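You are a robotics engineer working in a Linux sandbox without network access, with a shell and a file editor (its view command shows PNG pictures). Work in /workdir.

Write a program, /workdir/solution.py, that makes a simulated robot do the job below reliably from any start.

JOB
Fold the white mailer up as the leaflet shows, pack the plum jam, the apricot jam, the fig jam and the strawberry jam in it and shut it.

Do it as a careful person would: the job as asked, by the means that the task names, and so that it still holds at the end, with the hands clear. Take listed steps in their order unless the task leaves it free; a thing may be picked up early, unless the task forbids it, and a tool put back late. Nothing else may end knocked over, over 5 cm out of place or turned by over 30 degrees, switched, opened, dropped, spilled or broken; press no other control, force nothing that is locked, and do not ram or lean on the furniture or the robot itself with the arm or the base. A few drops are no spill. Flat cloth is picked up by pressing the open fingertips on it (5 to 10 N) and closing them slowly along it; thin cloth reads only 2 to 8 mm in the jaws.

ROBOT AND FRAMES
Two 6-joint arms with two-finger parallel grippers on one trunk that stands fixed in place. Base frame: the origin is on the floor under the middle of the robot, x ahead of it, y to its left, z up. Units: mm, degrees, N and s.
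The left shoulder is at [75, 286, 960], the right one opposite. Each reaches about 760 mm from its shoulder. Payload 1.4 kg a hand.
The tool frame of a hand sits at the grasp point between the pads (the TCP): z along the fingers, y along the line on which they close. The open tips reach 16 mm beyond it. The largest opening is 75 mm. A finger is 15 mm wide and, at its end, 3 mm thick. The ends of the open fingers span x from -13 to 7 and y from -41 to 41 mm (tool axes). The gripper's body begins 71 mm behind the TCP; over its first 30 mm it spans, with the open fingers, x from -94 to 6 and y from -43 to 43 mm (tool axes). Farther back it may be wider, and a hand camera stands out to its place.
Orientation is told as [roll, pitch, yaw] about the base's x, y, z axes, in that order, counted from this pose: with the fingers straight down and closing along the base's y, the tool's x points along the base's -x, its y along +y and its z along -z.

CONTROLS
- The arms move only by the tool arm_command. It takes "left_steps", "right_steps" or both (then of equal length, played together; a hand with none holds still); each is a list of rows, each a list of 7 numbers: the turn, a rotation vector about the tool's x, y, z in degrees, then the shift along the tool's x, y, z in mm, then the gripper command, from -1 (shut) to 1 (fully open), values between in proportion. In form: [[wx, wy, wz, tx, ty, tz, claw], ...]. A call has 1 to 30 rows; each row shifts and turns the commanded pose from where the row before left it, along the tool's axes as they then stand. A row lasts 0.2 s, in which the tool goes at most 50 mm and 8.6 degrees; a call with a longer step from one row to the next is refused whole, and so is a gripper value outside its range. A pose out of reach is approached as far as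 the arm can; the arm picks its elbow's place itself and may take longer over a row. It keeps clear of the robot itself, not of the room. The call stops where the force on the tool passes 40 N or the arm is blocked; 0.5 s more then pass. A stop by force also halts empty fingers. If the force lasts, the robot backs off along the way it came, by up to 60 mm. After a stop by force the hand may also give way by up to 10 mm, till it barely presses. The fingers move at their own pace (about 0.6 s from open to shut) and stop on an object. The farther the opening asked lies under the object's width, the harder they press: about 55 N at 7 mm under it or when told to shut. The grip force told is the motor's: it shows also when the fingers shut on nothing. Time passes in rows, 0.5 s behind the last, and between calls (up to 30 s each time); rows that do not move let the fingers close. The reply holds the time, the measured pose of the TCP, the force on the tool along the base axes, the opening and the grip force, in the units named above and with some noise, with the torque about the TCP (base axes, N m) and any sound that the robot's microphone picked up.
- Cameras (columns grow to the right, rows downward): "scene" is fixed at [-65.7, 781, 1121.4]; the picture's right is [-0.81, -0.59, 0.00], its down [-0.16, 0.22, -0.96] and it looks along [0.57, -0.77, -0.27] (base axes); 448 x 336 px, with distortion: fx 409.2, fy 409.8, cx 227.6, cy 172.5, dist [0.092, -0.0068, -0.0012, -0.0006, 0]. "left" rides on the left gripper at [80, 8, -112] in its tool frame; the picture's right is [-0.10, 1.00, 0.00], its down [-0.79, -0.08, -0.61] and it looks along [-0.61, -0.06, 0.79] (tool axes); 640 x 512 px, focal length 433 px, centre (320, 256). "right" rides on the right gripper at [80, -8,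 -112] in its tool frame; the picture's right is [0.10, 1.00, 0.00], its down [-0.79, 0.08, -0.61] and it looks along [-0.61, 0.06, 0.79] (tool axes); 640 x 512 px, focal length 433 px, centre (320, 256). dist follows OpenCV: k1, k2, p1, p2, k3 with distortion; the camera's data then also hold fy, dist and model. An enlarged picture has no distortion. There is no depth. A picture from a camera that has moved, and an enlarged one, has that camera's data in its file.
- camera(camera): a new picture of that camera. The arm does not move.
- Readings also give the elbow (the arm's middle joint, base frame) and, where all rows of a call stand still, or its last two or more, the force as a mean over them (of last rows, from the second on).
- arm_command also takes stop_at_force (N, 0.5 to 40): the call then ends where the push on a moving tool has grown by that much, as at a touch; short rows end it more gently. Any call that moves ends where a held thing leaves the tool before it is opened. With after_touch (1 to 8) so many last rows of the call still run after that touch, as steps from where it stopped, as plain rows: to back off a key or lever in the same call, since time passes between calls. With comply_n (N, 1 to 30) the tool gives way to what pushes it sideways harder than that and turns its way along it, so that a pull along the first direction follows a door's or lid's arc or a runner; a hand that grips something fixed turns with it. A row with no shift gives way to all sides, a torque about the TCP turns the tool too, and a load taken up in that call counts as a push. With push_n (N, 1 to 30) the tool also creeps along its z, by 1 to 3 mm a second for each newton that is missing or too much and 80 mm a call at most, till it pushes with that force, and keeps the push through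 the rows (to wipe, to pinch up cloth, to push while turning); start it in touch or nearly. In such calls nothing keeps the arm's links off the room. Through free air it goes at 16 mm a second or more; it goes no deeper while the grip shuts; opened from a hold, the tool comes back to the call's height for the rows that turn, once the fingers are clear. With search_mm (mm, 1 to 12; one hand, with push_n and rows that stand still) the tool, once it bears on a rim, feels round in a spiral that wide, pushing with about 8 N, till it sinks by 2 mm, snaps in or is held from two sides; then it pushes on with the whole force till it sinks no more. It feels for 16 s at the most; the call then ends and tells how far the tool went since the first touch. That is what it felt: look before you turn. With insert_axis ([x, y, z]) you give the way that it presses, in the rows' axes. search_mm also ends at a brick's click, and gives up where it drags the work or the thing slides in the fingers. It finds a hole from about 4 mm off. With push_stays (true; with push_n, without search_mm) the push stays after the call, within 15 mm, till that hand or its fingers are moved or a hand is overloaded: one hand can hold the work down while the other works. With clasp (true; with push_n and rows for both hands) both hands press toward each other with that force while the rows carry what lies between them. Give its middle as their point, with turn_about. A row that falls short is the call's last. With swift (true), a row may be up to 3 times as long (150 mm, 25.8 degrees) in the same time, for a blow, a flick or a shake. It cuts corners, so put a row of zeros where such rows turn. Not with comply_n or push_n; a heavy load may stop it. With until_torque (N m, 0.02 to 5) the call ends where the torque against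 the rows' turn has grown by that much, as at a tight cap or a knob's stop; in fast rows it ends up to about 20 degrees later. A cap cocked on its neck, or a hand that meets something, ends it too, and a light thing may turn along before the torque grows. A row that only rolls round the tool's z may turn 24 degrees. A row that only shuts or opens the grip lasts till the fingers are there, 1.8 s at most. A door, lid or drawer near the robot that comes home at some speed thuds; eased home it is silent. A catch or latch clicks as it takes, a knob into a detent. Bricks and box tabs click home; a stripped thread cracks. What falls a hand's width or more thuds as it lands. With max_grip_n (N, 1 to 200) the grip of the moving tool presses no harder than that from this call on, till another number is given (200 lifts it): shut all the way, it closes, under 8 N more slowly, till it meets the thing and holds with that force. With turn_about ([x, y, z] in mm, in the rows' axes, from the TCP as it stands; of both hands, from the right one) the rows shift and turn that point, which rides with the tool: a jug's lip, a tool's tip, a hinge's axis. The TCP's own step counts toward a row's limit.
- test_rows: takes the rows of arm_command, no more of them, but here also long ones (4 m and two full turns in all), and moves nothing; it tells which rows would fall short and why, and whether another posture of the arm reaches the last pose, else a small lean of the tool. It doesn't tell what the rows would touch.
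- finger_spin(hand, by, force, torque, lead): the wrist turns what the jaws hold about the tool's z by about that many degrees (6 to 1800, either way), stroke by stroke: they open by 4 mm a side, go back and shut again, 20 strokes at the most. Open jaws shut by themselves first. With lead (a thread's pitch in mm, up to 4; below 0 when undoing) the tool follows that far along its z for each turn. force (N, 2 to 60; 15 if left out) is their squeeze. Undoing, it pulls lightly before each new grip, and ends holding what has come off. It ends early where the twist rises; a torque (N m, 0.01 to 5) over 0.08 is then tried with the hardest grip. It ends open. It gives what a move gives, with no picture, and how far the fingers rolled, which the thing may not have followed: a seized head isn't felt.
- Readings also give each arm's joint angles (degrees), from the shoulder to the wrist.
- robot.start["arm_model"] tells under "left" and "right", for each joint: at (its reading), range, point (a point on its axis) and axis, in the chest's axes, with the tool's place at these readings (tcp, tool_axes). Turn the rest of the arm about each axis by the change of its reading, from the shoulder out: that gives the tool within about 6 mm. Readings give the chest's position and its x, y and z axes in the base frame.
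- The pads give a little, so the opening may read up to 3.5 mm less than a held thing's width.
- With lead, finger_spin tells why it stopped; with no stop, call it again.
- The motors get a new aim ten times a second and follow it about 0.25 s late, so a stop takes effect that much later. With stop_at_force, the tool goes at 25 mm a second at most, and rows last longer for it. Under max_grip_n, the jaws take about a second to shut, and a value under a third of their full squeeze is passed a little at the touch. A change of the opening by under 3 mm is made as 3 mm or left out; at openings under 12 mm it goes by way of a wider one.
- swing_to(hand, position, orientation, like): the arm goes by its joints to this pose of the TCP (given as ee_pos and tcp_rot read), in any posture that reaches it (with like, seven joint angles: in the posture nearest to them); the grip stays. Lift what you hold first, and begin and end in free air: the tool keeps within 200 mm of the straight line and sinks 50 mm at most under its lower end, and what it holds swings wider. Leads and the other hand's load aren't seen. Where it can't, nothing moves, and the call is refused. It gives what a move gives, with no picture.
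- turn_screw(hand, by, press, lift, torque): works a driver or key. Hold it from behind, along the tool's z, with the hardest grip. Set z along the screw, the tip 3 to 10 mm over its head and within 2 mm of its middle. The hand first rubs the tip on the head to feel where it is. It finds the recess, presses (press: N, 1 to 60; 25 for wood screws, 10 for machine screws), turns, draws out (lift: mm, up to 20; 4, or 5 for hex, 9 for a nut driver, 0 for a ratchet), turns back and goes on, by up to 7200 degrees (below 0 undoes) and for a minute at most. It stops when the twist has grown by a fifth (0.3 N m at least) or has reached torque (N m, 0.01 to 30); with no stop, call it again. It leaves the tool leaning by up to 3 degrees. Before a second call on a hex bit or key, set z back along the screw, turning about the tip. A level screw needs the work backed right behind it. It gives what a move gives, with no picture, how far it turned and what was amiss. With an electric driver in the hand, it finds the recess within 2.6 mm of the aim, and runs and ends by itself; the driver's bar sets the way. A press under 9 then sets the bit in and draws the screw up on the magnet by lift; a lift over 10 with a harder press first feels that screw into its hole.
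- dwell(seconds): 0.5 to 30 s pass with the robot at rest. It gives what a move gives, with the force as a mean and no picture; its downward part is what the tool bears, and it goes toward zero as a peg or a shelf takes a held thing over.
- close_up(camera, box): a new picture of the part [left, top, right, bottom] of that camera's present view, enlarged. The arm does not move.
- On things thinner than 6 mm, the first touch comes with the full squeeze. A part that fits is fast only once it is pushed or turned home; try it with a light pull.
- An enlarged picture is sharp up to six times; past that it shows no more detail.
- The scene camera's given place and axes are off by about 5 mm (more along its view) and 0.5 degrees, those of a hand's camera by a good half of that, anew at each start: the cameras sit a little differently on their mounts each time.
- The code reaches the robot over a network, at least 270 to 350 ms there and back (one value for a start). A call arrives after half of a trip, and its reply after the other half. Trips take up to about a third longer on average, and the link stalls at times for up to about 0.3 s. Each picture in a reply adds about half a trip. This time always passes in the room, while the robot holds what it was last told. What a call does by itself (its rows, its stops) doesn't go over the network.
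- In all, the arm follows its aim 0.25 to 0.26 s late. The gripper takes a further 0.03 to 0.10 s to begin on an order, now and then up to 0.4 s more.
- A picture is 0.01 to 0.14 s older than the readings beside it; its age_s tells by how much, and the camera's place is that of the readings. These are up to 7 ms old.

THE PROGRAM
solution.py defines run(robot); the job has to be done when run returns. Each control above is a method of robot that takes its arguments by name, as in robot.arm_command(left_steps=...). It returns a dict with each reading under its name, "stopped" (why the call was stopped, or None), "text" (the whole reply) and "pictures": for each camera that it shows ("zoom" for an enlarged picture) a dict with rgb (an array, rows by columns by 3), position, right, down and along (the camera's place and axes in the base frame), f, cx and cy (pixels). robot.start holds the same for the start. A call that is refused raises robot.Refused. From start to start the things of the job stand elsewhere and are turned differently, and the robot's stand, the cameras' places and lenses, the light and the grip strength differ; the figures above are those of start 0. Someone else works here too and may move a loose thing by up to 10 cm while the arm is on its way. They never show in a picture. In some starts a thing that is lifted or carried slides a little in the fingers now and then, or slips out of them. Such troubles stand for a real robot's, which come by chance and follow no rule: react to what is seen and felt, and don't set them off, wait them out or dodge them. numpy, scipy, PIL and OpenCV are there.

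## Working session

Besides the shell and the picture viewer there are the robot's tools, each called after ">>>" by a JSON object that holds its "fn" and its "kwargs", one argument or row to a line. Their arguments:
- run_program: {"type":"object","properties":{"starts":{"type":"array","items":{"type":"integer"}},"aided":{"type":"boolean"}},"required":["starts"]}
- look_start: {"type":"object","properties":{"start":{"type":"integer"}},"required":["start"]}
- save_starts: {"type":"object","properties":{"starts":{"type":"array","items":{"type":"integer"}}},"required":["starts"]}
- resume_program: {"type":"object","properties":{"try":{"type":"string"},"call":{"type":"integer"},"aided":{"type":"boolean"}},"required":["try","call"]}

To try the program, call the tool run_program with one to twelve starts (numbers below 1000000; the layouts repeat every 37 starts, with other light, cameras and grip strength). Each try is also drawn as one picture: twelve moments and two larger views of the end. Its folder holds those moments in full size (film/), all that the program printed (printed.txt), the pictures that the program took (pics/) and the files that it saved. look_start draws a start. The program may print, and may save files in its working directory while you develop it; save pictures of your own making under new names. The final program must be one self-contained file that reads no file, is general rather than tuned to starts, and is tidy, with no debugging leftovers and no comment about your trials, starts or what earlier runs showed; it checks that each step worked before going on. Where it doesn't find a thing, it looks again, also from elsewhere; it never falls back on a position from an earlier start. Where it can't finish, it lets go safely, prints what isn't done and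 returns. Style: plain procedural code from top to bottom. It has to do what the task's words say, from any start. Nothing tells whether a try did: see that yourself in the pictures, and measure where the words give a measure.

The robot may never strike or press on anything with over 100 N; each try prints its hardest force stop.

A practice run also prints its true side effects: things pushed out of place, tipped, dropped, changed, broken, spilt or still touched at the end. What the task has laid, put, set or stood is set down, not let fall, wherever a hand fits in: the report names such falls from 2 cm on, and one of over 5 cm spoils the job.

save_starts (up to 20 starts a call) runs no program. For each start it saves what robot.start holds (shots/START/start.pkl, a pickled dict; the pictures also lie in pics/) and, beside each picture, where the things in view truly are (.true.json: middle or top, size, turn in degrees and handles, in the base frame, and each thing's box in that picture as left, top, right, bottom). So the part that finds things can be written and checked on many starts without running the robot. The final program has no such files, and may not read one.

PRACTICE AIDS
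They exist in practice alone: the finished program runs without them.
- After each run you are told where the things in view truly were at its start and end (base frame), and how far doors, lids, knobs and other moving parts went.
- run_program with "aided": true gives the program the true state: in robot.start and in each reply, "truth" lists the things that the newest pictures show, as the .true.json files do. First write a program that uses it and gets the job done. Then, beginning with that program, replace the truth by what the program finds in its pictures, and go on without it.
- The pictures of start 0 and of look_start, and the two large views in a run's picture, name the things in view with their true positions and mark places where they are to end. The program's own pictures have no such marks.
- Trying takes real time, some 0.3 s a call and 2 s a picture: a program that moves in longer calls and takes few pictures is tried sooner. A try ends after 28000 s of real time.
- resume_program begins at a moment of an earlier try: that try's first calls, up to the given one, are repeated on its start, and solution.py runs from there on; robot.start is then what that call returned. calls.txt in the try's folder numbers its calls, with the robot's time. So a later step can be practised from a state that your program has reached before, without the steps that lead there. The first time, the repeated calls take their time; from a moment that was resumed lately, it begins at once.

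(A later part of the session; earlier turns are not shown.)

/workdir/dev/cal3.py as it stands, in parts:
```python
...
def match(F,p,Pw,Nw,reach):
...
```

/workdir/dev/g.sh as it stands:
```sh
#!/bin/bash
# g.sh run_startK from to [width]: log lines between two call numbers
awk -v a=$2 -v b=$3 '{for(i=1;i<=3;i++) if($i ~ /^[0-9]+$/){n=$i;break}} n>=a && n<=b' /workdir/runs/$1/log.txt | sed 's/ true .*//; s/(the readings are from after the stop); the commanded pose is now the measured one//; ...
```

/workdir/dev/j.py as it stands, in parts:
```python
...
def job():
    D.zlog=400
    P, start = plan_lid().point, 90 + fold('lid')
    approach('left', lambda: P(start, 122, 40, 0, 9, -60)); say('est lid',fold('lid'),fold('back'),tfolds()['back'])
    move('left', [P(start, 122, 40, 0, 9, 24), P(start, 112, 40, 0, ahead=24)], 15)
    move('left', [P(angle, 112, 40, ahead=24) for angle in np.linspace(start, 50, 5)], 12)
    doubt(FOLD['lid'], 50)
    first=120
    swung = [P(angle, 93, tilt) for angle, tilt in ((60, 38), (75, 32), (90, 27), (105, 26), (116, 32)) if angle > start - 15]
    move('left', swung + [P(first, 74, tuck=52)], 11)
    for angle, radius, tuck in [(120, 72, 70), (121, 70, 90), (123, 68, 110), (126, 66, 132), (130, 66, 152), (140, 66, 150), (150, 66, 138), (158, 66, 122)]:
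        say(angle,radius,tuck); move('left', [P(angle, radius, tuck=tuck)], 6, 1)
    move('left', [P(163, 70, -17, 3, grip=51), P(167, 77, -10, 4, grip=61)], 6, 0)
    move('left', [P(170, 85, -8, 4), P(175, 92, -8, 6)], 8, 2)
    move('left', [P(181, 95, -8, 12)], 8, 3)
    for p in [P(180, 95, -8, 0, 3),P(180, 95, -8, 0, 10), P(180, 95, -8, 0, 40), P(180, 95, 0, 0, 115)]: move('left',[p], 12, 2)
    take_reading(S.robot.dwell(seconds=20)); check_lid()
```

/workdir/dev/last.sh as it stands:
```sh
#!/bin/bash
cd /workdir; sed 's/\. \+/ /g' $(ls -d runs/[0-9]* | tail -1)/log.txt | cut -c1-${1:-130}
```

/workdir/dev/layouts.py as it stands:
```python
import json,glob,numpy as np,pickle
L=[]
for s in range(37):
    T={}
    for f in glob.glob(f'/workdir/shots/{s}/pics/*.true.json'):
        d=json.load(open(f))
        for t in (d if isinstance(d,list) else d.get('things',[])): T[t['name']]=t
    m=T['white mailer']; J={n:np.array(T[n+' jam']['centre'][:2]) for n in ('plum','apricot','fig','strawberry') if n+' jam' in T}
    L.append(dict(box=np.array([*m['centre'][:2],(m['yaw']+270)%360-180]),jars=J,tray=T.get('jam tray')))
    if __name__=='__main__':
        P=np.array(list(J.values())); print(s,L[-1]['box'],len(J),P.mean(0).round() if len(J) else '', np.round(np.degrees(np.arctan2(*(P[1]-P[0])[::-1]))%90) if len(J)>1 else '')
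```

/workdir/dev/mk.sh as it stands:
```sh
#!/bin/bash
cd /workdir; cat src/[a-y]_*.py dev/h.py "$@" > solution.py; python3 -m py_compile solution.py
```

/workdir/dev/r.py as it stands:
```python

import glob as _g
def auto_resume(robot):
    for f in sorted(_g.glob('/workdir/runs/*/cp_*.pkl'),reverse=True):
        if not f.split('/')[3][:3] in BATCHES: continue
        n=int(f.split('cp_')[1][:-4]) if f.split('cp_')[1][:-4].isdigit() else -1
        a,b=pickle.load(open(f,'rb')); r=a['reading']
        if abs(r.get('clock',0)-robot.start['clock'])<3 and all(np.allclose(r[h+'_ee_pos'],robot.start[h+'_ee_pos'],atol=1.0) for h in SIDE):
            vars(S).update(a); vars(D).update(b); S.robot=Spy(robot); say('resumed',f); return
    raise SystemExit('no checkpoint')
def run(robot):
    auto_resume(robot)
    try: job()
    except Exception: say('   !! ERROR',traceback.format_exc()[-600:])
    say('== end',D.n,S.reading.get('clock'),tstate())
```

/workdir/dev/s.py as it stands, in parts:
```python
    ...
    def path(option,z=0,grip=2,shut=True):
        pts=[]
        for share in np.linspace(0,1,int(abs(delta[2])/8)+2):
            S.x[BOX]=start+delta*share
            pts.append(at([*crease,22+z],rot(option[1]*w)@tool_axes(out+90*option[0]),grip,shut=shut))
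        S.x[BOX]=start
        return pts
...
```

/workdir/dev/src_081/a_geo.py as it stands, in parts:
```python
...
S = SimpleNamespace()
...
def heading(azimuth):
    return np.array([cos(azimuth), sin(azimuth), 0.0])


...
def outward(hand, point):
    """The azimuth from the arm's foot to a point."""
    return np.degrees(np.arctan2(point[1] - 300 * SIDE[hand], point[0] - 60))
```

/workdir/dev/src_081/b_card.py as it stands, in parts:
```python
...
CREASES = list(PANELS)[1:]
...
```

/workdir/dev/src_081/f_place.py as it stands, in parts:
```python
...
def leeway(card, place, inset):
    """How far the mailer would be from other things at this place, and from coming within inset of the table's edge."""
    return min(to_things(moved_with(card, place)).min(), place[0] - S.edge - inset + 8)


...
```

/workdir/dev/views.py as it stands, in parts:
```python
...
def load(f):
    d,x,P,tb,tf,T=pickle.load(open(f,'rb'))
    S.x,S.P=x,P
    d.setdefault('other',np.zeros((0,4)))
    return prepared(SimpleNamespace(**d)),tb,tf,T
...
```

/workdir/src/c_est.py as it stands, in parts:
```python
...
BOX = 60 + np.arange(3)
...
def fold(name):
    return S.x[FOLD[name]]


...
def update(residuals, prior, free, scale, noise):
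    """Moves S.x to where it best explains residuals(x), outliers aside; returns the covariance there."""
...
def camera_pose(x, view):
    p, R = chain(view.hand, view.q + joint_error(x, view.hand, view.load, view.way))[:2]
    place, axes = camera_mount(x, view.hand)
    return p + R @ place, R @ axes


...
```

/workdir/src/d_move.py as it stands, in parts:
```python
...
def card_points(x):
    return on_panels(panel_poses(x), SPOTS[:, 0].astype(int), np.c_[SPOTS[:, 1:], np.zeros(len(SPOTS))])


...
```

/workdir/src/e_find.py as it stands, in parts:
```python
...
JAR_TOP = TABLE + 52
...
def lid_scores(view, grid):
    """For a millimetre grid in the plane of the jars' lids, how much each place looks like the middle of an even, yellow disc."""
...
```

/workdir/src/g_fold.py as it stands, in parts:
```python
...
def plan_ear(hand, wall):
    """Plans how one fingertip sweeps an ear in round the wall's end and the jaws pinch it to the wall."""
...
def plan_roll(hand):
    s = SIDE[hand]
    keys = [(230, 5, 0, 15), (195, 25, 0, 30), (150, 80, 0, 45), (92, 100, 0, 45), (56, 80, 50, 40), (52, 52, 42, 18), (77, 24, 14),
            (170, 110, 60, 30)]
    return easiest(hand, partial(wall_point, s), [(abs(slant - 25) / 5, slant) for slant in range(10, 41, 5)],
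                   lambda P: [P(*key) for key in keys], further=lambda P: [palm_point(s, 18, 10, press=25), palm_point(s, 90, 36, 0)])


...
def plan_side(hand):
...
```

>>> {"fn": "resume_program", "kwargs": {
  "try": "093_start174",
  "call": 461,
  "aided": true
}}

```text
start 174: the program ran to its end; ended at 1315 s after 32 calls; force stops 0; side effects: none; picture: runs/095_start174/film.png
truly, at the start (base frame, mm): white mailer middle [390.0, 75.0, 771.0], turned -14.0 degrees; plum jam middle [416.0, -317.0, 799.0], turned -14.0 degrees; white mailer inside top [391.0, 79.0, 773.0], turned -14.0 degrees; apricot jam middle [488.0, -352.0, 799.0], turned -38.0 degrees; fig jam middle [523.0, -280.0, 799.0], turned -14.0 degrees; strawberry jam middle [451.0, -245.0, 799.0], turned -38.0 degrees; white mailer left front ear middle [262.0, 17.0, 771.0], turned to -0.0 degrees (shut 90.0, open 0.0); white mailer left outer wall middle [274.0, 104.0, 771.0], turned to -0.0 degrees (shut 90.0, open 0.0); white mailer left wall top middle [240.0, 113.0, 771.0], turned to -0.0 degrees (shut 90.0, open 0.0); white mailer front wall middle [369.0, -11.0, 771.0], turned to 0.0 degrees (shut 90.0, open 0.0); white mailer left inner wall middle [207.0, 121.0, 771.0], turned to -0.0 degrees (shut 90.0, open 0.0); white mailer left back ear middle [305.0, 187.0, 771.0], turned to 0.0 degrees (shut 90.0, open 0.0); white mailer back wall middle [412.0, 162.0, 771.0], turned to -0.0 degrees (shut 90.0, open 0.0); white mailer right front ear middle [476.0, -37.0, 771.0], turned to -0.0 degrees (shut 90.0, open 0.0); white mailer right outer wall middle [507.0, 46.0, 771.0], turned to -0.0 degrees (shut 90.0, open 0.0); white mailer left lid wing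 middle [336.0, 271.0, 771.0], turned to 0.0 degrees (shut 90.0, open 0.0)
truly, at the end (base frame, mm): white mailer left wall top middle [349.0, 146.0, 835.0], turned to 87.9 degrees (shut 90.0, open 0.0); white mailer left lid wing middle [354.0, 140.0, 815.0], turned to 89.0 degrees (shut 90.0, open 0.0); white mailer lid middle [414.0, 91.0, 838.0], turned to 85.1 degrees (shut 90.0, open 0.0); white mailer left outer wall middle [347.0, 148.0, 803.0], turned to 89.6 degrees (shut 90.0, open 0.0); white mailer back wall middle [451.0, 134.0, 803.0], turned to 90.9 degrees (shut 90.0, open 0.0); white mailer tuck flap middle [378.0, 49.0, 814.0], turned to 94.2 degrees (shut 90.0, open 0.0); white mailer front wall middle [376.0, 47.0, 803.0], turned to 89.4 degrees (shut 90.0, open 0.0); white mailer right wall top middle [478.0, 35.0, 835.0], turned to 85.9 degrees (shut 90.0, open 0.0); white mailer right inner wall middle [476.0, 38.0, 804.0], turned to 93.5 degrees (shut 90.0, open 0.0); white mailer right outer wall middle [481.0, 33.0, 803.0], turned to 89.6 degrees (shut 90.0, open 0.0); jam tray middle [469.0, -298.0, 776.0], turned -26.0 degrees
truly, parts that move: white mailer left front ear turns from 90 (shut) to 0 (open) degrees: -0 at the start, -0 to 89.5 on the way, 89.5 at the end; white mailer left outer wall turns from 90 (shut) to 0 (open) degrees: -0 at the start, -0 to 89.6 on the way, 89.6 at the end; white mailer left wall top turns from 90 (shut) to 0 (open) degrees: -0 at the start, -0 to 88.4 on the way, 87.9 at the end; white mailer front wall turns from 90 (shut) to 0 (open) degrees: 0 at the start, 0 to 89.5 on the way, 89.4 at the end; white mailer left inner wall turns from 90 (shut) to 0 (open) degrees: -0 at the start, -0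 to 91.4 on the way, 91.4 at the end; white mailer left back ear turns from 90 (shut) to 0 (open) degrees: 0 at the start, 0 to 0 on the way, 0 at the end; white mailer back wall turns from 90 (shut) to 0 (open) degrees: -0 at the start, -0 to 91.2 on the way, 90.9 at the end; white mailer right front ear turns from 90 (shut) to 0 (open) degrees: -0 at the start, -0 to 89.5 on the way, 89.5 at the end
```

```bash
cd /workdir && dev/last.sh 120 | sed 's/wL=[0-9]* //; s/wR=[0-9]* //'
```

```text
resumed /workdir/runs/093_start174/cp_461.pkl
   463  r [-517 -277 194.] F [ 1 -2 0.] g 74.9 0 lid=-77 tuck=67 B[402 93 49.]
   464  l [188 19 156.] F [-3 1 -1.] g 74.9 0 lid=-77 tuck=67 B[402 93 49.]
  fit 465 l [0.78]  moved [-2 0 1.] off [ 1 13 2.]
est lid -78.50061664685047 90.0 89.2
   466  l [121 20 97.] F [ 2 -1 -0.] g 74.9 0 lid=-75 tuck=67 B[402 93 49.]
   467  l [ 85 21 154.] F [ 3 -1 -1.] g 74.9 0 lid=-40 tuck=67 B[402 93 49.]
   468  l [ -9 21 147.] F [0 0 0.] g 74.9 0 lid=28 tuck=67 B[402 93 49.]
120 72 70
   469  l [-12 21 141.] F [ 1 -1 0.] g 68.6 0 lid=30 tuck=71 B[402 93 49.]
121 70 90
   470  l [-11 21 133.] F [ 1 -1 1.] g 59.7 0 lid=35 tuck=84 B[402 93 49.]
123 68 110
   471  l [-11 21 126.] F [-1 -1 2.] g 50.2 1 lid=40 tuck=98 B[402 93 49.]
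126 66 132
   472  l [ -9 21 120.] F [-2 0 2.] g 36.3 2 lid=43 tuck=121 B[403 93 49.]
130 66 152
   474  l [  4 9 125.] F [-3 0 5.] g 22.1 4 lid=38 tuck=145 B[415 89 50.]
140 66 150
   475  l [ -7 9 114.] F [-1 -2 3.] g 23.8 4 lid=48 tuck=144 B[415 89 49.]
150 66 138
   476  l [-18 11 98.] F [-1 -1 3.] g 30.4 2 lid=60 tuck=133 B[415 90 49.]
158 66 122
   477  l [-23 13 84.] F [ 0 -1 2.] g 40.3 2 lid=66 tuck=121 B[415 91 49.]
   478  l [-45 25 74.] F [ 0 -1 0.] g 61.1 0 lid=78 tuck=99 B[415 91 49.]
   479  l [-70 30 61.] F [1 0 3.] g 74.9 0 lid=90 tuck=90 B[414 91 49.]
   480  l [-70 33 52.] F [-3 8 24.] g 74.9 0 lid=92 tuck=88 B[414 91 49.]
   481  l [-71 28 60.] F [-0 -0 -1.] g 74.9 0 lid=90 tuck=89 B[414 91 49.]
   482  l [-72 22 70.] F [ 1 -0 -1.] g 74.9 0 lid=85 tuck=94 B[414 91 49.]
   483  l [-74 21 100.] F [-1 1 -2.] g 74.9 0 lid=85 tuck=94 B[414 91 49.]
   484  l [-75 21 181.] F [-0 0 -1.] g 74.9 0 lid=85 tuck=94 B[414 91 49.]
   486  l [-20 114 194.] F [-1 1 -1.] g 74.9 0 lid=85 tuck=94 B[414 91 49.]
  fit 488 l [0.67]  moved [-2 10 1.] off [-1 11 2.] lid=96~3/85WRONG tuck=68~2/94WRONG
   489  l [-71 75 183.] F [ 1 -2 0.] g 74.9 0 lid=85 tuck=94 B[414 91 49.]
  fit 490 l [0.7]  moved [1 2 0.] off [-1 9 2.] lid=88~40/85 tuck=69~2/94WRONG
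   492  l [ 43 95 183.] F [-2 1 -1.] g 74.9 0 lid=85 tuck=94 B[414 91 49.]
  fit 493 l [0.87]  moved [-1 0 0.] off [-0 9 2.] lid=84~1/85 tuck=69~2/94WRONG
  lid seen at 86.0 lid=85 tuck=94 B[414 91 49.]
== end 493 1314.5 lid=85 tuck=94 B[414 91 49.]
```

```bash
cd /workdir && sed -i 's/in \[(120, 72, 70).*\]:/in [(120, 72, 70), (121, 70, 90), (123, 68, 110), (126, 66, 126), (130, 66, 136), (135, 66, 136), (140, 66, 136), (145, 66, 135), (150, 66, 134), (158, 66, 122)]:/; s/take_reading(S.robot.dwell(seconds=20)); check_lid()/say(plan_lid().option)/' dev/j.py && dev/mk.sh dev/r.py dev/j.py
```

```text
(no output)
```

>>> {"fn": "resume_program", "kwargs": {
  "try": "093_start159",
  "call": 451,
  "aided": true
}}

```text
start 159: the program ran to its end; ended at 1268 s after 25 calls; force stops 1, the hardest at 46 N; side effects: none; picture: runs/096_start159/film.png
truly, at the start (base frame, mm): white mailer middle [433.0, 265.0, 771.0], turned -68.0 degrees; plum jam middle [564.0, -121.0, 799.0], turned 106.0 degrees; white mailer inside top [437.0, 266.0, 773.0], turned -68.0 degrees; apricot jam middle [559.0, -41.0, 799.0], turned 82.0 degrees; fig jam middle [479.0, -47.0, 799.0], turned 106.0 degrees; strawberry jam middle [484.0, -127.0, 799.0], turned 82.0 degrees; white mailer right front ear middle [393.0, 130.0, 771.0], turned to -0.0 degrees (shut 90.0, open 0.0); white mailer front wall middle [351.0, 232.0, 771.0], turned to 0.0 degrees (shut 90.0, open 0.0); white mailer right outer wall middle [478.0, 153.0, 771.0], turned to -0.0 degrees (shut 90.0, open 0.0); white mailer left front ear middle [311.0, 335.0, 771.0], turned to -0.0 degrees (shut 90.0, open 0.0); white mailer right wall top middle [490.0, 121.0, 771.0], turned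 to -0.0 degrees (shut 90.0, open 0.0); white mailer right inner wall middle [503.0, 89.0, 771.0], turned to 0.0 degrees (shut 90.0, open 0.0); white mailer left outer wall middle [389.0, 376.0, 771.0], turned to -0.0 degrees (shut 90.0, open 0.0); white mailer right back ear middle [556.0, 194.0, 771.0], turned to -0.0 degrees (shut 90.0, open 0.0); white mailer back wall middle [516.0, 298.0, 771.0], turned to -0.0 degrees (shut 90.0, open 0.0); white mailer left wall top middle [376.0, 409.0, 771.0], turned to 0.0 degrees (shut 90.0, open 0.0)
truly, at the end (base frame, mm): white mailer middle [412.0, 121.0, 771.0], turned -39.0 degrees; white mailer lid middle [412.0, 121.0, 832.0], turned to 91.5 degrees (shut 90.0, open 0.0); white mailer front wall middle [376.0, 76.0, 803.0], turned to 89.3 degrees (shut 90.0, open 0.0); white mailer tuck flap middle [378.0, 78.0, 802.0], turned to 88.1 degrees (shut 90.0, open 0.0); white mailer left wall top middle [345.0, 174.0, 835.0], turned to 87.3 degrees (shut 90.0, open 0.0); white mailer right wall top middle [478.0, 68.0, 835.0], turned to 84.8 degrees (shut 90.0, open 0.0); white mailer left outer wall middle [342.0, 176.0, 803.0], turned to 89.6 degrees (shut 90.0, open 0.0); white mailer right lid wing middle [472.0, 74.0, 809.0], turned to 90.3 degrees (shut 90.0, open 0.0); white mailer right inner wall middle [475.0, 70.0, 804.0], turned to 94.5 degrees (shut 90.0, open 0.0); white mailer right outer wall middle [481.0, 66.0, 803.0], turned to 89.6 degrees (shut 90.0, open 0.0); white mailer back wall middle [447.0, 165.0, 803.0], turned to 90.9 degrees (shut 90.0, open 0.0); jam tray middle [521.0, -84.0, 776.0], turned 94.0 degrees
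truly, parts that move: white mailer right front ear turns from 90 (shut) to 0 (open) degrees: -0 at the start, -60.4 to 167 on the way, 89.5 at the end; white mailer front wall turns from 90 (shut) to 0 (open) degrees: 0 at the start, 0 to 158.1 on the way, 89.3 at the end; white mailer right outer wall turns from 90 (shut) to 0 (open) degrees: -0 at the start, -0.1 to 90.4 on the way, 89.6 at the end; white mailer left front ear turns from 90 (shut) to 0 (open) degrees: -0 at the start, -60.4 to 166.8 on the way, 89.5 at the end; white mailer right wall top turns from 90 (shut) to 0 (open) degrees: -0 at the start, -0.3 to 90.3 on the way, 84.8 at the end; white mailer right inner wall turns from 90 (shut) to 0 (open) degrees: 0 at the start, 0 to 119.7 on the way, 94.5 at the end; white mailer left outer wall turns from 90 (shut) to 0 (open) degrees: -0 at the start, -0.9 to 90.4 on the way, 89.6 at the end; white mailer right back ear turns from 90 (shut) to 0 (open) degrees: -0 at the start, -76.6 to 172 on the way, 89.5 at the end
```

```bash
cd /workdir && dev/last.sh 120 | sed 's/wL=[0-9]* //; s/wR=[0-9]* //'
```

```text
resumed /workdir/runs/093_start159/cp_451.pkl
   453  r [-535 -277 195.] F [ 1 0 -0.] g 74.9 0 lid=-72 tuck=68 B[404 113 50.]
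   454  l [188 -1 163.] F [-4 1 -1.] g 74.9 0 lid=-72 tuck=68 B[404 113 50.]
  fit 455 l [0.85]  moved [-1 5 1.] off [2 6 2.]
est lid -74.63671888159348 90.0 89.3
   456  l [119 0 104.] F [ 3 -1 0.] g 74.9 0 lid=-69 tuck=71 B[404 113 50.]
   457  l [ 88 -1 154.] F [ 2 -2 0.] g 74.9 0 lid=-41 tuck=69 B[404 113 50.]
   458  l [ -6 2 147.] F [ 1 -1 0.] g 74.9 0 lid=27 tuck=69 B[404 113 50.]
120 72 70
   459  l [-11 1 141.] F [ 1 -2 2.] g 70.3 0 lid=30 tuck=70 B[404 113 50.]
121 70 90
   460  l [-11 1 133.] F [-1 -0 -0.] g 59.3 1 lid=35 tuck=82 B[404 113 50.]
123 68 110
   461  l [-11 1 127.] F [-1 -1 1.] g 46.7 1 lid=40 tuck=98 B[404 113 50.]
126 66 126
   462  l [-11 0 121.] F [-2 -0 3.] g 41.0 1 lid=45 tuck=110 B[404 113 50.]
130 66 136
   463  l [-12 -0 117.] F [-2 -1 2.] g 33.8 3 lid=48 tuck=122 B[404 113 50.]
135 66 136
   464  l [-12 -1 113.] F [-2 -0 2.] g 33.8 3 lid=52 tuck=119 B[408 116 51.]
140 66 136
   466  l [-18 -1 105.] F [-2 1 4.] g 33.8 2 lid=58 tuck=117 B[409 116 51.]
145 66 135
   467  l [-21 -1 98.] F [-3 0 4.] g 33.8 3 lid=63 tuck=116 B[410 117 51.]
150 66 134
   468  l [-24 -1 91.] F [-3 0 3.] g 33.8 2 lid=68 tuck=116 B[410 117 51.]
158 66 122
   469  l [-28 -0 79.] F [-2 1 1.] g 40.7 1 lid=74 tuck=105 B[410 118 51.]
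   470  l [-48 9 72.] F [ 1 -1 -0.] g 60.4 1 lid=81 tuck=97 B[412 121 51.]
   471  l [-74 14 59.] F [ 0 -0 2.] g 74.9 1 lid=91 tuck=88 B[412 121 51.]
   472  l [-72 16 51.] F [-3 10 23.] g 74.9 0 lid=92 tuck=88 B[412 121 51.]
   473  l [-73 10 59.] F [-0 -1 0.] g 74.5 0 lid=92 tuck=88 B[412 121 51.]
   474  l [-76 4 69.] F [-1 -0 -2.] g 74.5 0 lid=92 tuck=88 B[412 121 51.]
   475  l [-77 3 99.] F [ 0 0 -1.] g 74.5 0 lid=92 tuck=88 B[412 121 51.]
   476  l [-75 3 180.] F [ 0 -1 -2.] g 74.5 0 lid=92 tuck=88 B[412 121 51.]
(-1, -40, 20)
== end 476 1267.7 lid=92 tuck=88 B[412 121 51.]
```

```bash
cd /workdir && cat > dev/jz.py <<'E'
import sys,re,glob
sys.path.insert(0,'/workdir/dev')
from views import *
import views
def scores_at(view,mid,z,half=16):
    steps=np.arange(-half-32.0,half+33)
    grid=np.stack(np.broadcast_arrays(mid[0]+steps,mid[1]+steps[:,None],z),axis=2)
    s=lid_scores(view,grid)[32:-32,32:-32]; k=np.unravel_index(s.argmax(),s.shape)
    return s.max(),grid[32:-32,32:-32][k]
for d in sorted(glob.glob('/workdir/runs/093_start*')):
    L=open(d+'/log.txt').read().split('\n')
    for i,l in enumerate(L):
        m=re.match(r'  lids (\d+) \[ *([-\d.]+) +([-\d.]+)\]',l)
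        if m and i+2<len(L) and ' g 6' in L[i+1] and ' r [' in L[i+1]:
            v,tb,tf,T=load(f'{d}/v{int(m[1]):03d}.pkl'); lid=np.array([float(m[2]),float(m[3]),JAR_TOP])
            eye=camera_pose(S.x,v)[0]; ray=(lid-eye)/(lid-eye)[2]
            res=[scores_at(v,lid+ray*dz,JAR_TOP+dz,6) for dz in np.arange(-14,14.1,1.0)]
            s,p=max(res,key=lambda r:r[0])
            tr=min((np.array(t['centre']) for k,t in T.items() if k.endswith('jam') and 'goal' not in k),key=lambda c:np.linalg.norm(c[:2]-lid[:2]))
            out=heading(outward('right',lid))[:2]
            print(d[-3:],m[1],'r%.0f'%np.linalg.norm(lid[:2]-[60,-300]),'graze %.0f'%np.degrees(np.arctan(np.linalg.norm(ray[:2]))),'dz %.0f'%(p[2]-JAR_TOP),'s %.2f/%.2f'%(s,res[14][0]),'radial err old %.0f new %.0f'%((lid[:2]-tr[:2])@out,(p[:2]-tr[:2])@out),L[i+2].split(' g ')[1][:5])
E
python3 dev/jz.py
```

```text
148 401 r464 graze 44 dz -5 s 0.64/0.59 radial err old -6 new 0 44.1 
148 418 r443 graze 48 dz -4 s 0.49/0.47 radial err old -5 new 1 44.1 
148 434 r391 graze 44 dz -6 s 0.59/0.55 radial err old -6 new 1 43.5 
148 450 r366 graze 44 dz -2 s 0.59/0.58 radial err old -3 new -2 44.1 
149 403 r420 graze 44 dz 0 s 0.53/0.53 radial err old 12 new 12 44.0 
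149 420 r416 graze 46 dz 0 s 0.43/0.43 radial err old 11 new 11 44.0 
149 438 r341 graze 43 dz -5 s 0.62/0.61 radial err old 13 new 18 43.6 
151 393 r495 graze 44 dz -5 s 0.67/0.66 radial err old -7 new -2 44.0 
151 410 r478 graze 48 dz 0 s 0.44/0.44 radial err old -6 new -6 44.0 
151 424 r479 graze 45 dz -1 s 0.48/0.46 radial err old -6 new -5 43.4 
151 439 r423 graze 45 dz -5 s 0.55/0.52 radial err old -4 new 1 44.0 
151 453 r424 graze 45 dz -6 s 0.53/0.50 radial err old -4 new 1 43.4 
151 470 r401 graze 44 dz -3 s 0.67/0.65 radial err old -5 new -2 43.7 
153 440 r444 graze 44 dz -2 s 0.55/0.52 radial err old -17 new -15 43.4 
153 458 r404 graze 43 dz -3 s 0.66/0.63 radial err old -13 new -10 44.2 
153 475 r382 graze 43 dz 3 s 0.56/0.51 radial err old -17 new -20 43.6 
153 494 r334 graze 43 dz -1 s 0.52/0.52 radial err old -14 new -13 43.8 
155 394 r529 graze 47 dz 2 s 0.54/0.49 radial err old 7 new 5 43.6 
155 411 r490 graze 48 dz -3 s 0.62/0.59 radial err old 9 new 12 44.2 
155 427 r467 graze 45 dz -3 s 0.57/0.52 radial err old 10 new 13 43.6 
155 443 r422 graze 44 dz 0 s 0.56/0.56 radial err old 10 new 10 43.9 
155 457 r424 graze 45 dz -1 s 0.59/0.58 radial err old 11 new 12 43.6 
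156 414 r466 graze 48 dz -5 s 0.47/0.42 radial err old -8 new -4 43.6 
156 431 r455 graze 48 dz 1 s 0.57/0.57 radial err old -9 new -10 43.6 
156 448 r391 graze 45 dz -4 s 0.50/0.47 radial err old -5 new -1 44.3 
156 466 r379 graze 44 dz 1 s 0.70/0.69 radial err old -5 new -6 43.6 
157 448 r577 graze 51 dz -6 s 0.73/0.64 radial err old -12 new -4 43.7 
157 464 r568 graze 48 dz -4 s 0.66/0.62 radial err old -8 new -3 43.9 
157 482 r503 graze 45 dz -2 s 0.60/0.57 radial err old -9 new -7 43.9 
157 498 r488 graze 45 dz -2 s 0.51/0.49 radial err old -8 new -6 43.9 
159 385 r564 graze 48 dz -4 s 0.69/0.66 radial err old 2 new 6 44.1 
159 401 r538 graze 49 dz -3 s 0.44/0.42 radial err old 3 new 7 44.1 
159 418 r494 graze 46 dz 3 s 0.66/0.64 radial err old 4 new 1 43.3 
159 435 r462 graze 46 dz -2 s 0.74/0.72 radial err old 4 new 7 44.1 
167 381 r457 graze 44 dz -3 s 0.72/0.70 radial err old -22 new -19 43.8 
167 397 r425 graze 44 dz -2 s 0.43/0.42 radial err old -21 new -19 43.8 
167 413 r391 graze 45 dz 6 s 0.44/0.42 radial err old -19 new -25 44.0 
167 432 r352 graze 44 dz 1 s 0.65/0.64 radial err old -19 new -20 43.6 
168 385 r624 graze 60 dz -8 s 0.27/0.19 radial err old -6 new 6 14.4 
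168 396 r641 graze 61 dz -8 s 0.37/0.29 radial err old -3 new 12 0.0 2
168 407 r656 graze 63 dz -7 s 0.37/0.28 radial err old -5 new 9 20.9 
168 430 r669 graze 64 dz -8 s 0.37/0.26 radial err old -6 new 11 0.0 3
169 481 r484 graze 48 dz -4 s 0.69/0.61 radial err old 8 new 13 43.5 
169 497 r444 graze 52 dz -3 s 0.51/0.49 radial err old 8 new 12 43.5 
169 514 r420 graze 46 dz 7 s 0.51/0.44 radial err old 8 new -0 44.0 
169 532 r373 graze 46 dz 0 s 0.54/0.54 radial err old 8 new 8 43.7 
174 380 r468 graze 44 dz 1 s 0.60/0.56 radial err old 5 new 4 43.6 
174 397 r440 graze 45 dz -2 s 0.57/0.55 radial err old 9 new 11 43.6 
174 414 r402 graze 44 dz -4 s 0.64/0.62 radial err old 8 new 13 43.6 
174 428 r403 graze 45 dz 3 s 0.66/0.62 radial err old 7 new 4 43.6 
174 445 r366 graze 45 dz -3 s 0.56/0.50 radial err old 10 new 13 44.2 
```

```bash
cd /workdir && python3 - <<'E'
s=open('dev/jz.py').read()
s=s.replace("s,p=max(res,key=lambda r:r[0])","sc=np.array([r[0] for r in res]); dzs=np.arange(-14,14.1); w=np.exp(sc/0.03-((dzs+2)/8)**2); p=w@np.array([r[1] for r in res])/w.sum(); s=sc.max()")
s=s.replace("print(d[-3:],m[1],","R.setdefault(d[-3:],[]).append('%.0f:%.0f/%.0f'%(p[2]-JAR_TOP,(lid[:2]-tr[:2])@out,(p[:2]-tr[:2])@out)); 0 and print(d[-3:],m[1],").replace("for d in sorted","R={}\nfor d in sorted")
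s=s.replace("093_start*","0[89][93]_start*")
s+="for k,v in R.items(): print(k,*v)\n"
open('dev/jz.py','w').write(s)
E
python3 dev/jz.py
```

```text
111 -4:-8/-3 -2:-7/-5 -4:-9/-4 -3:-8/-5
113 -3:3/8 -3:4/7 -1:-0/1 -3:3/7
114 -1:-4/-1 -3:-5/-2 -3:-7/-3 -2:-3/-0 0:-4/-4
115 -2:-12/-10 0:-10/-11 -2:-10/-8 -1:-8/-7
120 -3:-10/-6 -2:-8/-6 -2:-9/-7 1:-6/-7
122 -4:1/5 1:2/2 -4:3/7 -0:2/3
125 -2:-11/-9 -2:-11/-8 0:-8/-8 -1:-10/-8
142 -2:-1/2 -1:2/3 1:3/1 -2:0/3
145 -4:1/5 -1:-2/1 -2:-1/2 -1:-1/1
148 -5:-6/-0 -2:-5/-2 -3:-6/-2 -2:-3/-2
149 -1:12/13 -0:11/12 -2:13/15
151 -3:-7/-4 -2:-6/-3 -2:-6/-4 -3:-4/-1 -3:-4/-2 -3:-5/-2
153 -1:-17/-16 -1:-13/-11 -1:-17/-16 -0:-14/-14
155 1:7/7 -2:9/11 -3:10/13 -1:10/11 -1:11/12
156 -3:-8/-6 -0:-9/-8 -2:-5/-3 1:-5/-7
157 -6:-12/-4 -3:-8/-4 -1:-9/-8 -2:-8/-6
159 -3:2/5 -1:3/5 1:4/3 -1:4/5
167 -2:-22/-20 -1:-21/-20 2:-19/-21 1:-19/-20
168 -7:-6/4 -6:-3/7 -6:-5/7 -7:-6/8
169 -4:8/12 -1:8/10 3:8/4 0:8/7
174 -1:5/6 -2:9/10 -1:8/9 -1:7/9 -2:10/12
```

```bash
cd /workdir && dev/g.sh 093_start153 296 345 400 | sed -E 's/ (wL|wR|lid|tuck|feL|beL|feR|beR|front|back|iL)=-?[0-9]+//g; s/ B\[[^]]*\]//' | cut -c1-110; dev/g.sh 093_start174 219 230 200;  dev/g.sh 089_start138 196 250 170 | grep -v fit | tail -32
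```

```text
   296  r [ 47 -75 68.] F [ 2 0 10.] g 8.6 4 oR=91 tR=11 iR=102
   297 jaws r [ 45 -77 65.] F [ 2 -1 7.] g 13.8 1 oR=87 tR=13 iR=114
   298  r [ 49 -76 54.] F [-2 -1 14.] g 14.6 6 oR=90 tR=17 iR=132
   299 jaws r [ 48 -77 53.] F [-2 -0 14.] g 12.4 28 oR=90 tR=23 iR=132
   300  r [ 39 -78 43.] F [4 5 0.] g 10.8 11 oR=90 tR=49 iR=124
   301 jaws r [ 39 -78 42.] F [ 1 -1 -1.] g 13.2 5 oR=90 tR=44 iR=124
   302  r [ 37 -78 40.] F [-1 -2 6.] g 12.6 4 oR=90 tR=47 iR=123
   303 jaws r [ 39 -79 41.] F [ 0 -0 1.] g 10.0 10 oR=90 tR=54 iR=122
   305  r [ 38 -82 35.] F [-2 -2 19.] g 8.0 57 oR=90 tR=58 iR=122
   307  r [ 40 -82 34.] F [-6 -5 23.] g 8.0 57 oR=90 tR=59 iR=121
   308  r [ 40 -83 33.] F [-10 -7 26.] g 8.2 57 oR=90 tR=59 iR=120
   309  r [ 36 -85 30.] F [-3 -2 26.] g 8.0 57 oR=90 tR=59 iR=121
   310  r [ 38 -87 24.] F [-8 -3 26.] g 8.0 57 oR=90 tR=59 iR=120
   311  r [ 35 -86 24.] F [ 0 3 28.] g 8.0 57 oR=90 tR=59 iR=121
   312  r [ 38 -87 24.] F [-10 -4 29.] g 8.2 57 oR=90 tR=60 iR=120
   313  r [ 35 -86 23.] F [ 1 3 28.] g 8.0 57 oR=90 tR=59 iR=120
   314  r [ 38 -87 23.] F [-9 -1 31.] g 8.2 57 oR=90 tR=60 iR=120
   !! 315 stopped in row 1 (right hand): the force on the tool passed its limit at 40 N (the readings are from
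   315 jaws r [ 36 -83 20.] F [-1 -0 12.] g 18.4 2 oR=90 tR=66 iR=109
   317  r [ 30 -76 32.] F [ 1 -0 -2.] g 14.4 1 oR=90 tR=56 iR=117
   318 jaws r [ 28 -79 32.] F [3 3 1.] g 9.2 6 oR=90 tR=59 iR=120
   319  r [ 30 -83 26.] F [-3 -1 8.] g 9.0 6 oR=90 tR=60 iR=119
   320  r [ 30 -82 25.] F [-3 -2 9.] g 9.0 6 oR=90 tR=61 iR=119
   321  r [ 31 -82 20.] F [-2 -0 13.] g 9.0 6 oR=90 tR=63 iR=117
   322  r [ 27 -83 17.] F [ 2 1 18.] g 9.2 6 oR=90 tR=64 iR=116
   323  r [ 30 -84 16.] F [-4 1 22.] g 9.2 6 oR=90 tR=67 iR=113
   324  r [ 26 -84 14.] F [-1 -1 22.] g 9.2 7 oR=90 tR=68 iR=112
   325  r [ 29 -86 13.] F [-6 -1 26.] g 9.2 7 oR=90 tR=72 iR=108
   326  r [ 25 -85 12.] F [ 2 2 25.] g 9.2 7 oR=90 tR=73 iR=107
   327  r [ 28 -86 11.] F [-3 1 26.] g 9.4 7 oR=90 tR=80 iR=101
   !! 328 heard: click, click
   328 jaws r [ 28 -83 10.] F [-2 1 25.] g 14.2 0 oR=90 tR=85 iR=95
   329  r [ 27 -78 17.] F [2 1 7.] g 14.4 0 oR=90 tR=87 iR=94
   330  r [ 24 -80 14.] F [ 2 -0 15.] g 14.2 0 oR=90 tR=87 iR=93
   331  r [ 27 -83 10.] F [-2 0 24.] g 14.4 0 oR=90 tR=90 iR=91
   332  r [ 23 -82 10.] F [ 3 2 22.] g 14.2 0 oR=90 tR=90 iR=91
   333  r [  2 -67 93.] F [-0 1 -1.] g 37.0 0 oR=90 tR=86 iR=93
   337  l [ -3 60 101.] F [ 0 0 -1.] g 50.2 0 tR=86
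  fit 338 l [0.92]  moved [-0 -1 -0.] off [-11 -2 -1.]~2/-33 oR=90~30/90?
  fit 342 l [0.9]  moved [-4 -0 1.] off [-7 -1 -1.] oR=91~1/90
== 342 t926 close_side left 0 [360 263 1.]
== 342 t926 grip_wall r 13 46 [360 263 1.]
   345  r [-40 -83 90.] F [-0 -3 -1.] g 36.0 0
   219  l [ 64 100 86.] F [4 1 2.] g 2.0 52 r [-26 -6 -2.] F [-5 -1 21.] g 70.0 0 feL=-27 front=83 back=128 feR=-27 wL=46 lid=-110 tuck=68 B[394 152 22.]
   220  l [ 33 100 71.] F [ 1 8 19.] g 2.3 52 r [-30 -7 -5.] F [-2 -0 21.] g 70.0 0 front=83 iL=16 beL=-45 back=152 feR=-27 wL=44 lid=-121 wR=91 B[394 152 22.]
   221  l [ 27 101 63.] F [-2 9 23.] g 2.3 52 r [-32 -8 -6.] F [-1 -0 21.] g 70.0 0 front=83 beL=-71 back=161 feR=-27 wL=45 lid=-128 wR=91 beR=-77 B[394 152 22.]
   222  l [119 88 101.] F [-2 -1 -6.] g 2.0 53 r [-31 -9 -5.] F [ 1 1 22.] g 70.0 0 feL=-27 front=82 beL=-38 back=83 feR=-27 wL=69 lid=-76 tuck=68 B[396 151 21.] tilt2 z774.0
   !! 224 stopped in row 1 (right hand): the force on the tool passed its limit at 40 N (the readings are from after the stop); the commanded pose is now the me [1.0, 0.2, 0.2] [-1.7, -1.0, 7.8]
   !! UPSET 224 the arm was stopped in ['fold_up', 'until', 'raise_back_wall', 'move', 'drive']
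== 224 t633 recover [395 163 23.]
   209  r [-83 -26 101.] F [-0 -1 -1.] g 0.0 40 feR=-31 front=92 wR=94 iL=20 wL=89 B[399 196 68.]
   210  l [ 87 52 104.] F [ 0 -1 -0.] g 0.0 40 feR=-31 front=92 feL=-31 wL=89 B[399 196 68.]
== 211 t587 raise_back_wall 0 [388 209 70.]
== 211 t587 drag [420 240  30] [388 209 70.]
   214  l [-58 2 86.] F [ 0 3 -0.] g 43.9 0 feR=-31 front=92 feL=-31 B[399 196 68.]
   216  l [-58 0 21.] F [ 1 -1 1.] g 43.9 0 feR=-31 front=92 feL=-31 B[399 196 68.]
   217  l [-58 0 20.] F [-1 -1 -0.] g 2.3 32 feR=-31 front=90 feL=-31 B[400 197 68.]
   218  l [-3 19 23.] F [-0 -1 -1.] g 2.3 32 feR=-31 front=89 feL=-31 B[432 229 29.] tilt1 z774.0
   219  l [-58 2 87.] F [-1 0 -1.] g 43.3 0 feR=-31 front=89 feL=-31 B[432 229 29.]
== 220 t615 hold_down r 13 [(-23, -5), 0, 0, 42] [415 242 31.]
   223  r [-23 -4 102.] F [2 1 0.] g 70.0 0 feR=-31 front=89 feL=-31 B[432 229 29.]
   225  r [-28 -7 -7.] F [-3 -0 23.] g 69.8 0 feR=-18 front=71 feL=-31 B[429 227 27.]
   226  l [185 77 103.] F [-4 2 -1.] g 40.0 0 feR=-16 front=71 feL=-31 wL=89 tuck=72 B[429 227 26.]
   228  l [182 75 29.] F [-0 -1 0.] g 40.0 0 feR=-16 front=71 feL=-31 wL=89 tuck=72 B[429 227 26.]
   229  l [182 75 27.] F [ 3 -1 3.] g 2.1 52 feR=-16 front=71 feL=-31 wL=89 tuck=72 B[429 227 26.]
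   230  l [133 96 102.] F [ 6 -2 -6.] g 2.1 52 r [-27 -7 -4.] F [-5 2 22.] g 69.8 0 feR=-16 front=73 back=50 feL=-31 lid=-25 wL=45 tuck=72 B[430 228 27.] tilt2 z774.0
   231  l [62 98 84.] F [4 2 3.] g 2.1 52 r [-26 -5 -4.] F [-5 -1 20.] g 69.8 0 feR=-16 front=71 back=130 feL=-31 lid=-114 wL=46 tuck=72 B[429 229 28.]
   232  l [31 99 72.] F [-1 11 21.] g 2.2 52 r [-29 -5 -7.] F [-2 0 21.] g 69.8 0 feR=-16 front=71 back=153 wR=94 beL=-45 lid=-121 iL=20 wL=44 B[429 229 28.]
   233  l [ 26 100 63.] F [-0 10 23.] g 2.2 52 r [-29 -5 -6.] F [-1 -0 20.] g 69.8 0 front=71 beR=-76 back=161 wR=94 beL=-71 lid=-128 iL=20 wL=44 B[429 229 28.]
   234  l [119 89 99.] F [-3 -1 -6.] g 2.1 52 r [-29 -5 -6.] F [ 1 2 20.] g 69.8 0 feR=-15 front=71 back=84 feL=-31 beL=-38 lid=-76 wL=69 tuck=72 B[430 228 27.]
   !! 236 stopped in row 2 (right hand): the force on the tool passed its limit at 40 N (the readings are from after the stop); the commanded pose is now the me [1.0, 0.1
   !! UPSET 236 the arm was stopped in ['fold_up', 'until', 'raise_back_wall', 'move', 'drive']
== 236 t664 recover [423 243 29.]
== 245 t688 close_side right 0 [418 240 29.]
   !! UPSET 245 a stroke cannot be reached in ['run', 'fold_up', 'until', 'close_side', 'placed_for']
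== 245 t688 recover [418 240 29.]
== 247 t695 close_side right 1 [419 241 29.]
   !! UPSET 247 a stroke cannot be reached in ['run', 'fold_up', 'until', 'close_side', 'placed_for']
== 247 t695 recover [419 241 29.]
== 249 t702 close_side right 2 [418 242 29.]
   !! UPSET 249 a stroke cannot be reached in ['run', 'fold_up', 'until', 'close_side', 'placed_for']
== 249 t702 recover [418 242 29.]
```

```bash
cd /workdir && cat > dev/p27.py <<'E'
import sys,pickle,glob,time
exec(''.join(open(f).read() for f in sorted(glob.glob('/workdir/src/[a-y]_*.py'))))
a,b=pickle.load(open('/workdir/runs/089_start138/cp_245.pkl','rb')); vars(S).update(a)
np.set_printoptions(precision=0,suppress=True,linewidth=200)
print(S.x[BOX],S.edge,S.far,S.tray[0],np.degrees(np.arctan2(S.tray[1][1,0],S.tray[1][0,0])),S.jars,{k:round(fold(k)) for k in CREASES})
card=card_points(S.x); x=S.x.copy(); t=time.time()
for az in (-45,-30,-15,0,15,30):
    print('az',az)
    for X in (345,360,390,420):
        row=[]
        for Y in (195,235,255,275,295,315,335):
            S.x=x.copy(); lw=leeway(card,np.array([X,Y,az]),30); S.x[BOX]=X,Y,az
            sc=[plan_roll('right').score]
            if sc[0]>-15 and lw>-20:
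                sc+=[plan_ear('right',w).score for w in('back','front')]; sc.append(plan_side('right').score)
            row.append(('%.0f:'%lw+'/'.join('%.0f'%s for s in sc)).ljust(18))
        print(X,*row)
print(time.time()-t)
E
python3 dev/p27.py; dev/mk.sh; python3 dev/dry.py 27
```

```text
[418. 240.  29.] 330.0 775.0 [453. -52. 770.] -20.277007623297706 [array([429.,  -2.]), array([403., -73.]), array([503., -27.]), array([ 476., -104.])] {'front': 89, 'back': 80, 'lid': -75, 'tuck': 75, ('outer', 1): 0, ('top', 1): 0, ('inner', 1): 22, ('front ear', 1): -40, ('back ear', 1): -38, ('wing', 1): 69, ('outer', -1): 0, ('top', -1): 0, ('inner', -1): 21, ('front ear', -1): -30, ('back ear', -1): -40, ('wing', -1): 95}
az -45
345 -7:-15             -7:-15             -7:-15             -7:-15             -7:-15             -7:-15             -7:-15            
360 8:-15              8:-15              8:-15              8:-15              8:-15              8:-15              8:-15             
390 15:-15             32:-15             38:-15             38:-15             38:-15             38:-15             38:-15            
420 -4:-15             15:-15             33:-15             52:-15             68:-15             68:-15             68:-15            
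az -30
345 -7:-15             -7:-15             -7:-15             -7:-15             -7:-15             -7:-15             -7:-15            
360 8:-15              8:-15              8:-15              8:-15              8:-15              8:-15              8:-15             
390 -13:-15            18:-15             37:-15             38:-15             38:-15             38:-15             38:-15            
420 -7:-15             11:-15             23:-15             32:-15             41:-15             50:-15             59:-15            
az -15
345 -7:-15             -7:-15             -7:-15             -7:-15             -7:-15             -7:-15             -7:-15            
360 -5:-15             8:-15              8:-15              8:-15              8:-15              8:-15              8:-15             
390 -11:1/-0/14/-0     -0:-15             6:-15              12:-15             19:-15             29:-15             38:-15            
420 -20:-4/0/14/-4     -3:-15             2:-15              7:-15              13:-15             31:-15             49:-15            
az 0
345 -9:-10/1/14/-10    -7:-10/-2/14/-10   -7:-10/-8/14/-10   -7:-13/-12/14/-13  -7:-15             -7:-15             -7:-15            
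360 -11:-5/2/14/-5     -3:-3/-8/14/-8     3:-5/-15/14/-15    8:-9/-15/14/-15    8:-15              8:-15              8:-15             
390 -27:-15            -6:-15             3:-15              8:-15              15:-15             32:-15             38:-15            
420 -27:-9             -3:-15             3:-15              8:-15              14:-15             29:-15             46:-15            
az 15
345 -23:-15            -7:-15             -7:-15             -7:-3/-15/14/-15   -7:-3/-15/14/-15   -7:-15             -7:-15            
360 -23:-14            1:-15              4:-15              8:-6/-15/14/-15    8:-15              8:-15              8:-15             
390 -23:-7             -4:-4/-15/12/-15   1:-6/-15/12/-15    7:-15              12:-15             31:-15             38:-15            
420 -23:-15            -8:-11/-15/10/-15  4:-15              8:-15              23:-15             42:-15             60:-15            
az 30
345 -24:-10            -7:3/-15/11/-15    -7:9/-15/12/-15    -7:9/-15/13/-15    -7:-7/-15/13/-15   -7:-15             -7:-15            
360 -26:-10            -4:-3/-15/7/-15    4:-3/-15/2/-15     8:-7/-15/12/-15    8:-15              8:-15              8:-15             
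390 -14:-7/-15/2/-15   -0:-9/-15/-1/-15   7:-15              22:-15             38:-15             38:-15             38:-15            
420 -10:-5/-15/-4/-15  4:-12/-15/-4/-15   14:-15             33:-15             51:-15             68:-15             68:-15            
22.974007844924927
Stopped because the right side wall is not locked. Not done: folding the mailer up, packing the jars, shutting the lid.
27 e336 f781 t466 cpu13 >381,255,-11 >385,260,30 >381,205,69 >405,240,30 RECOVER
```

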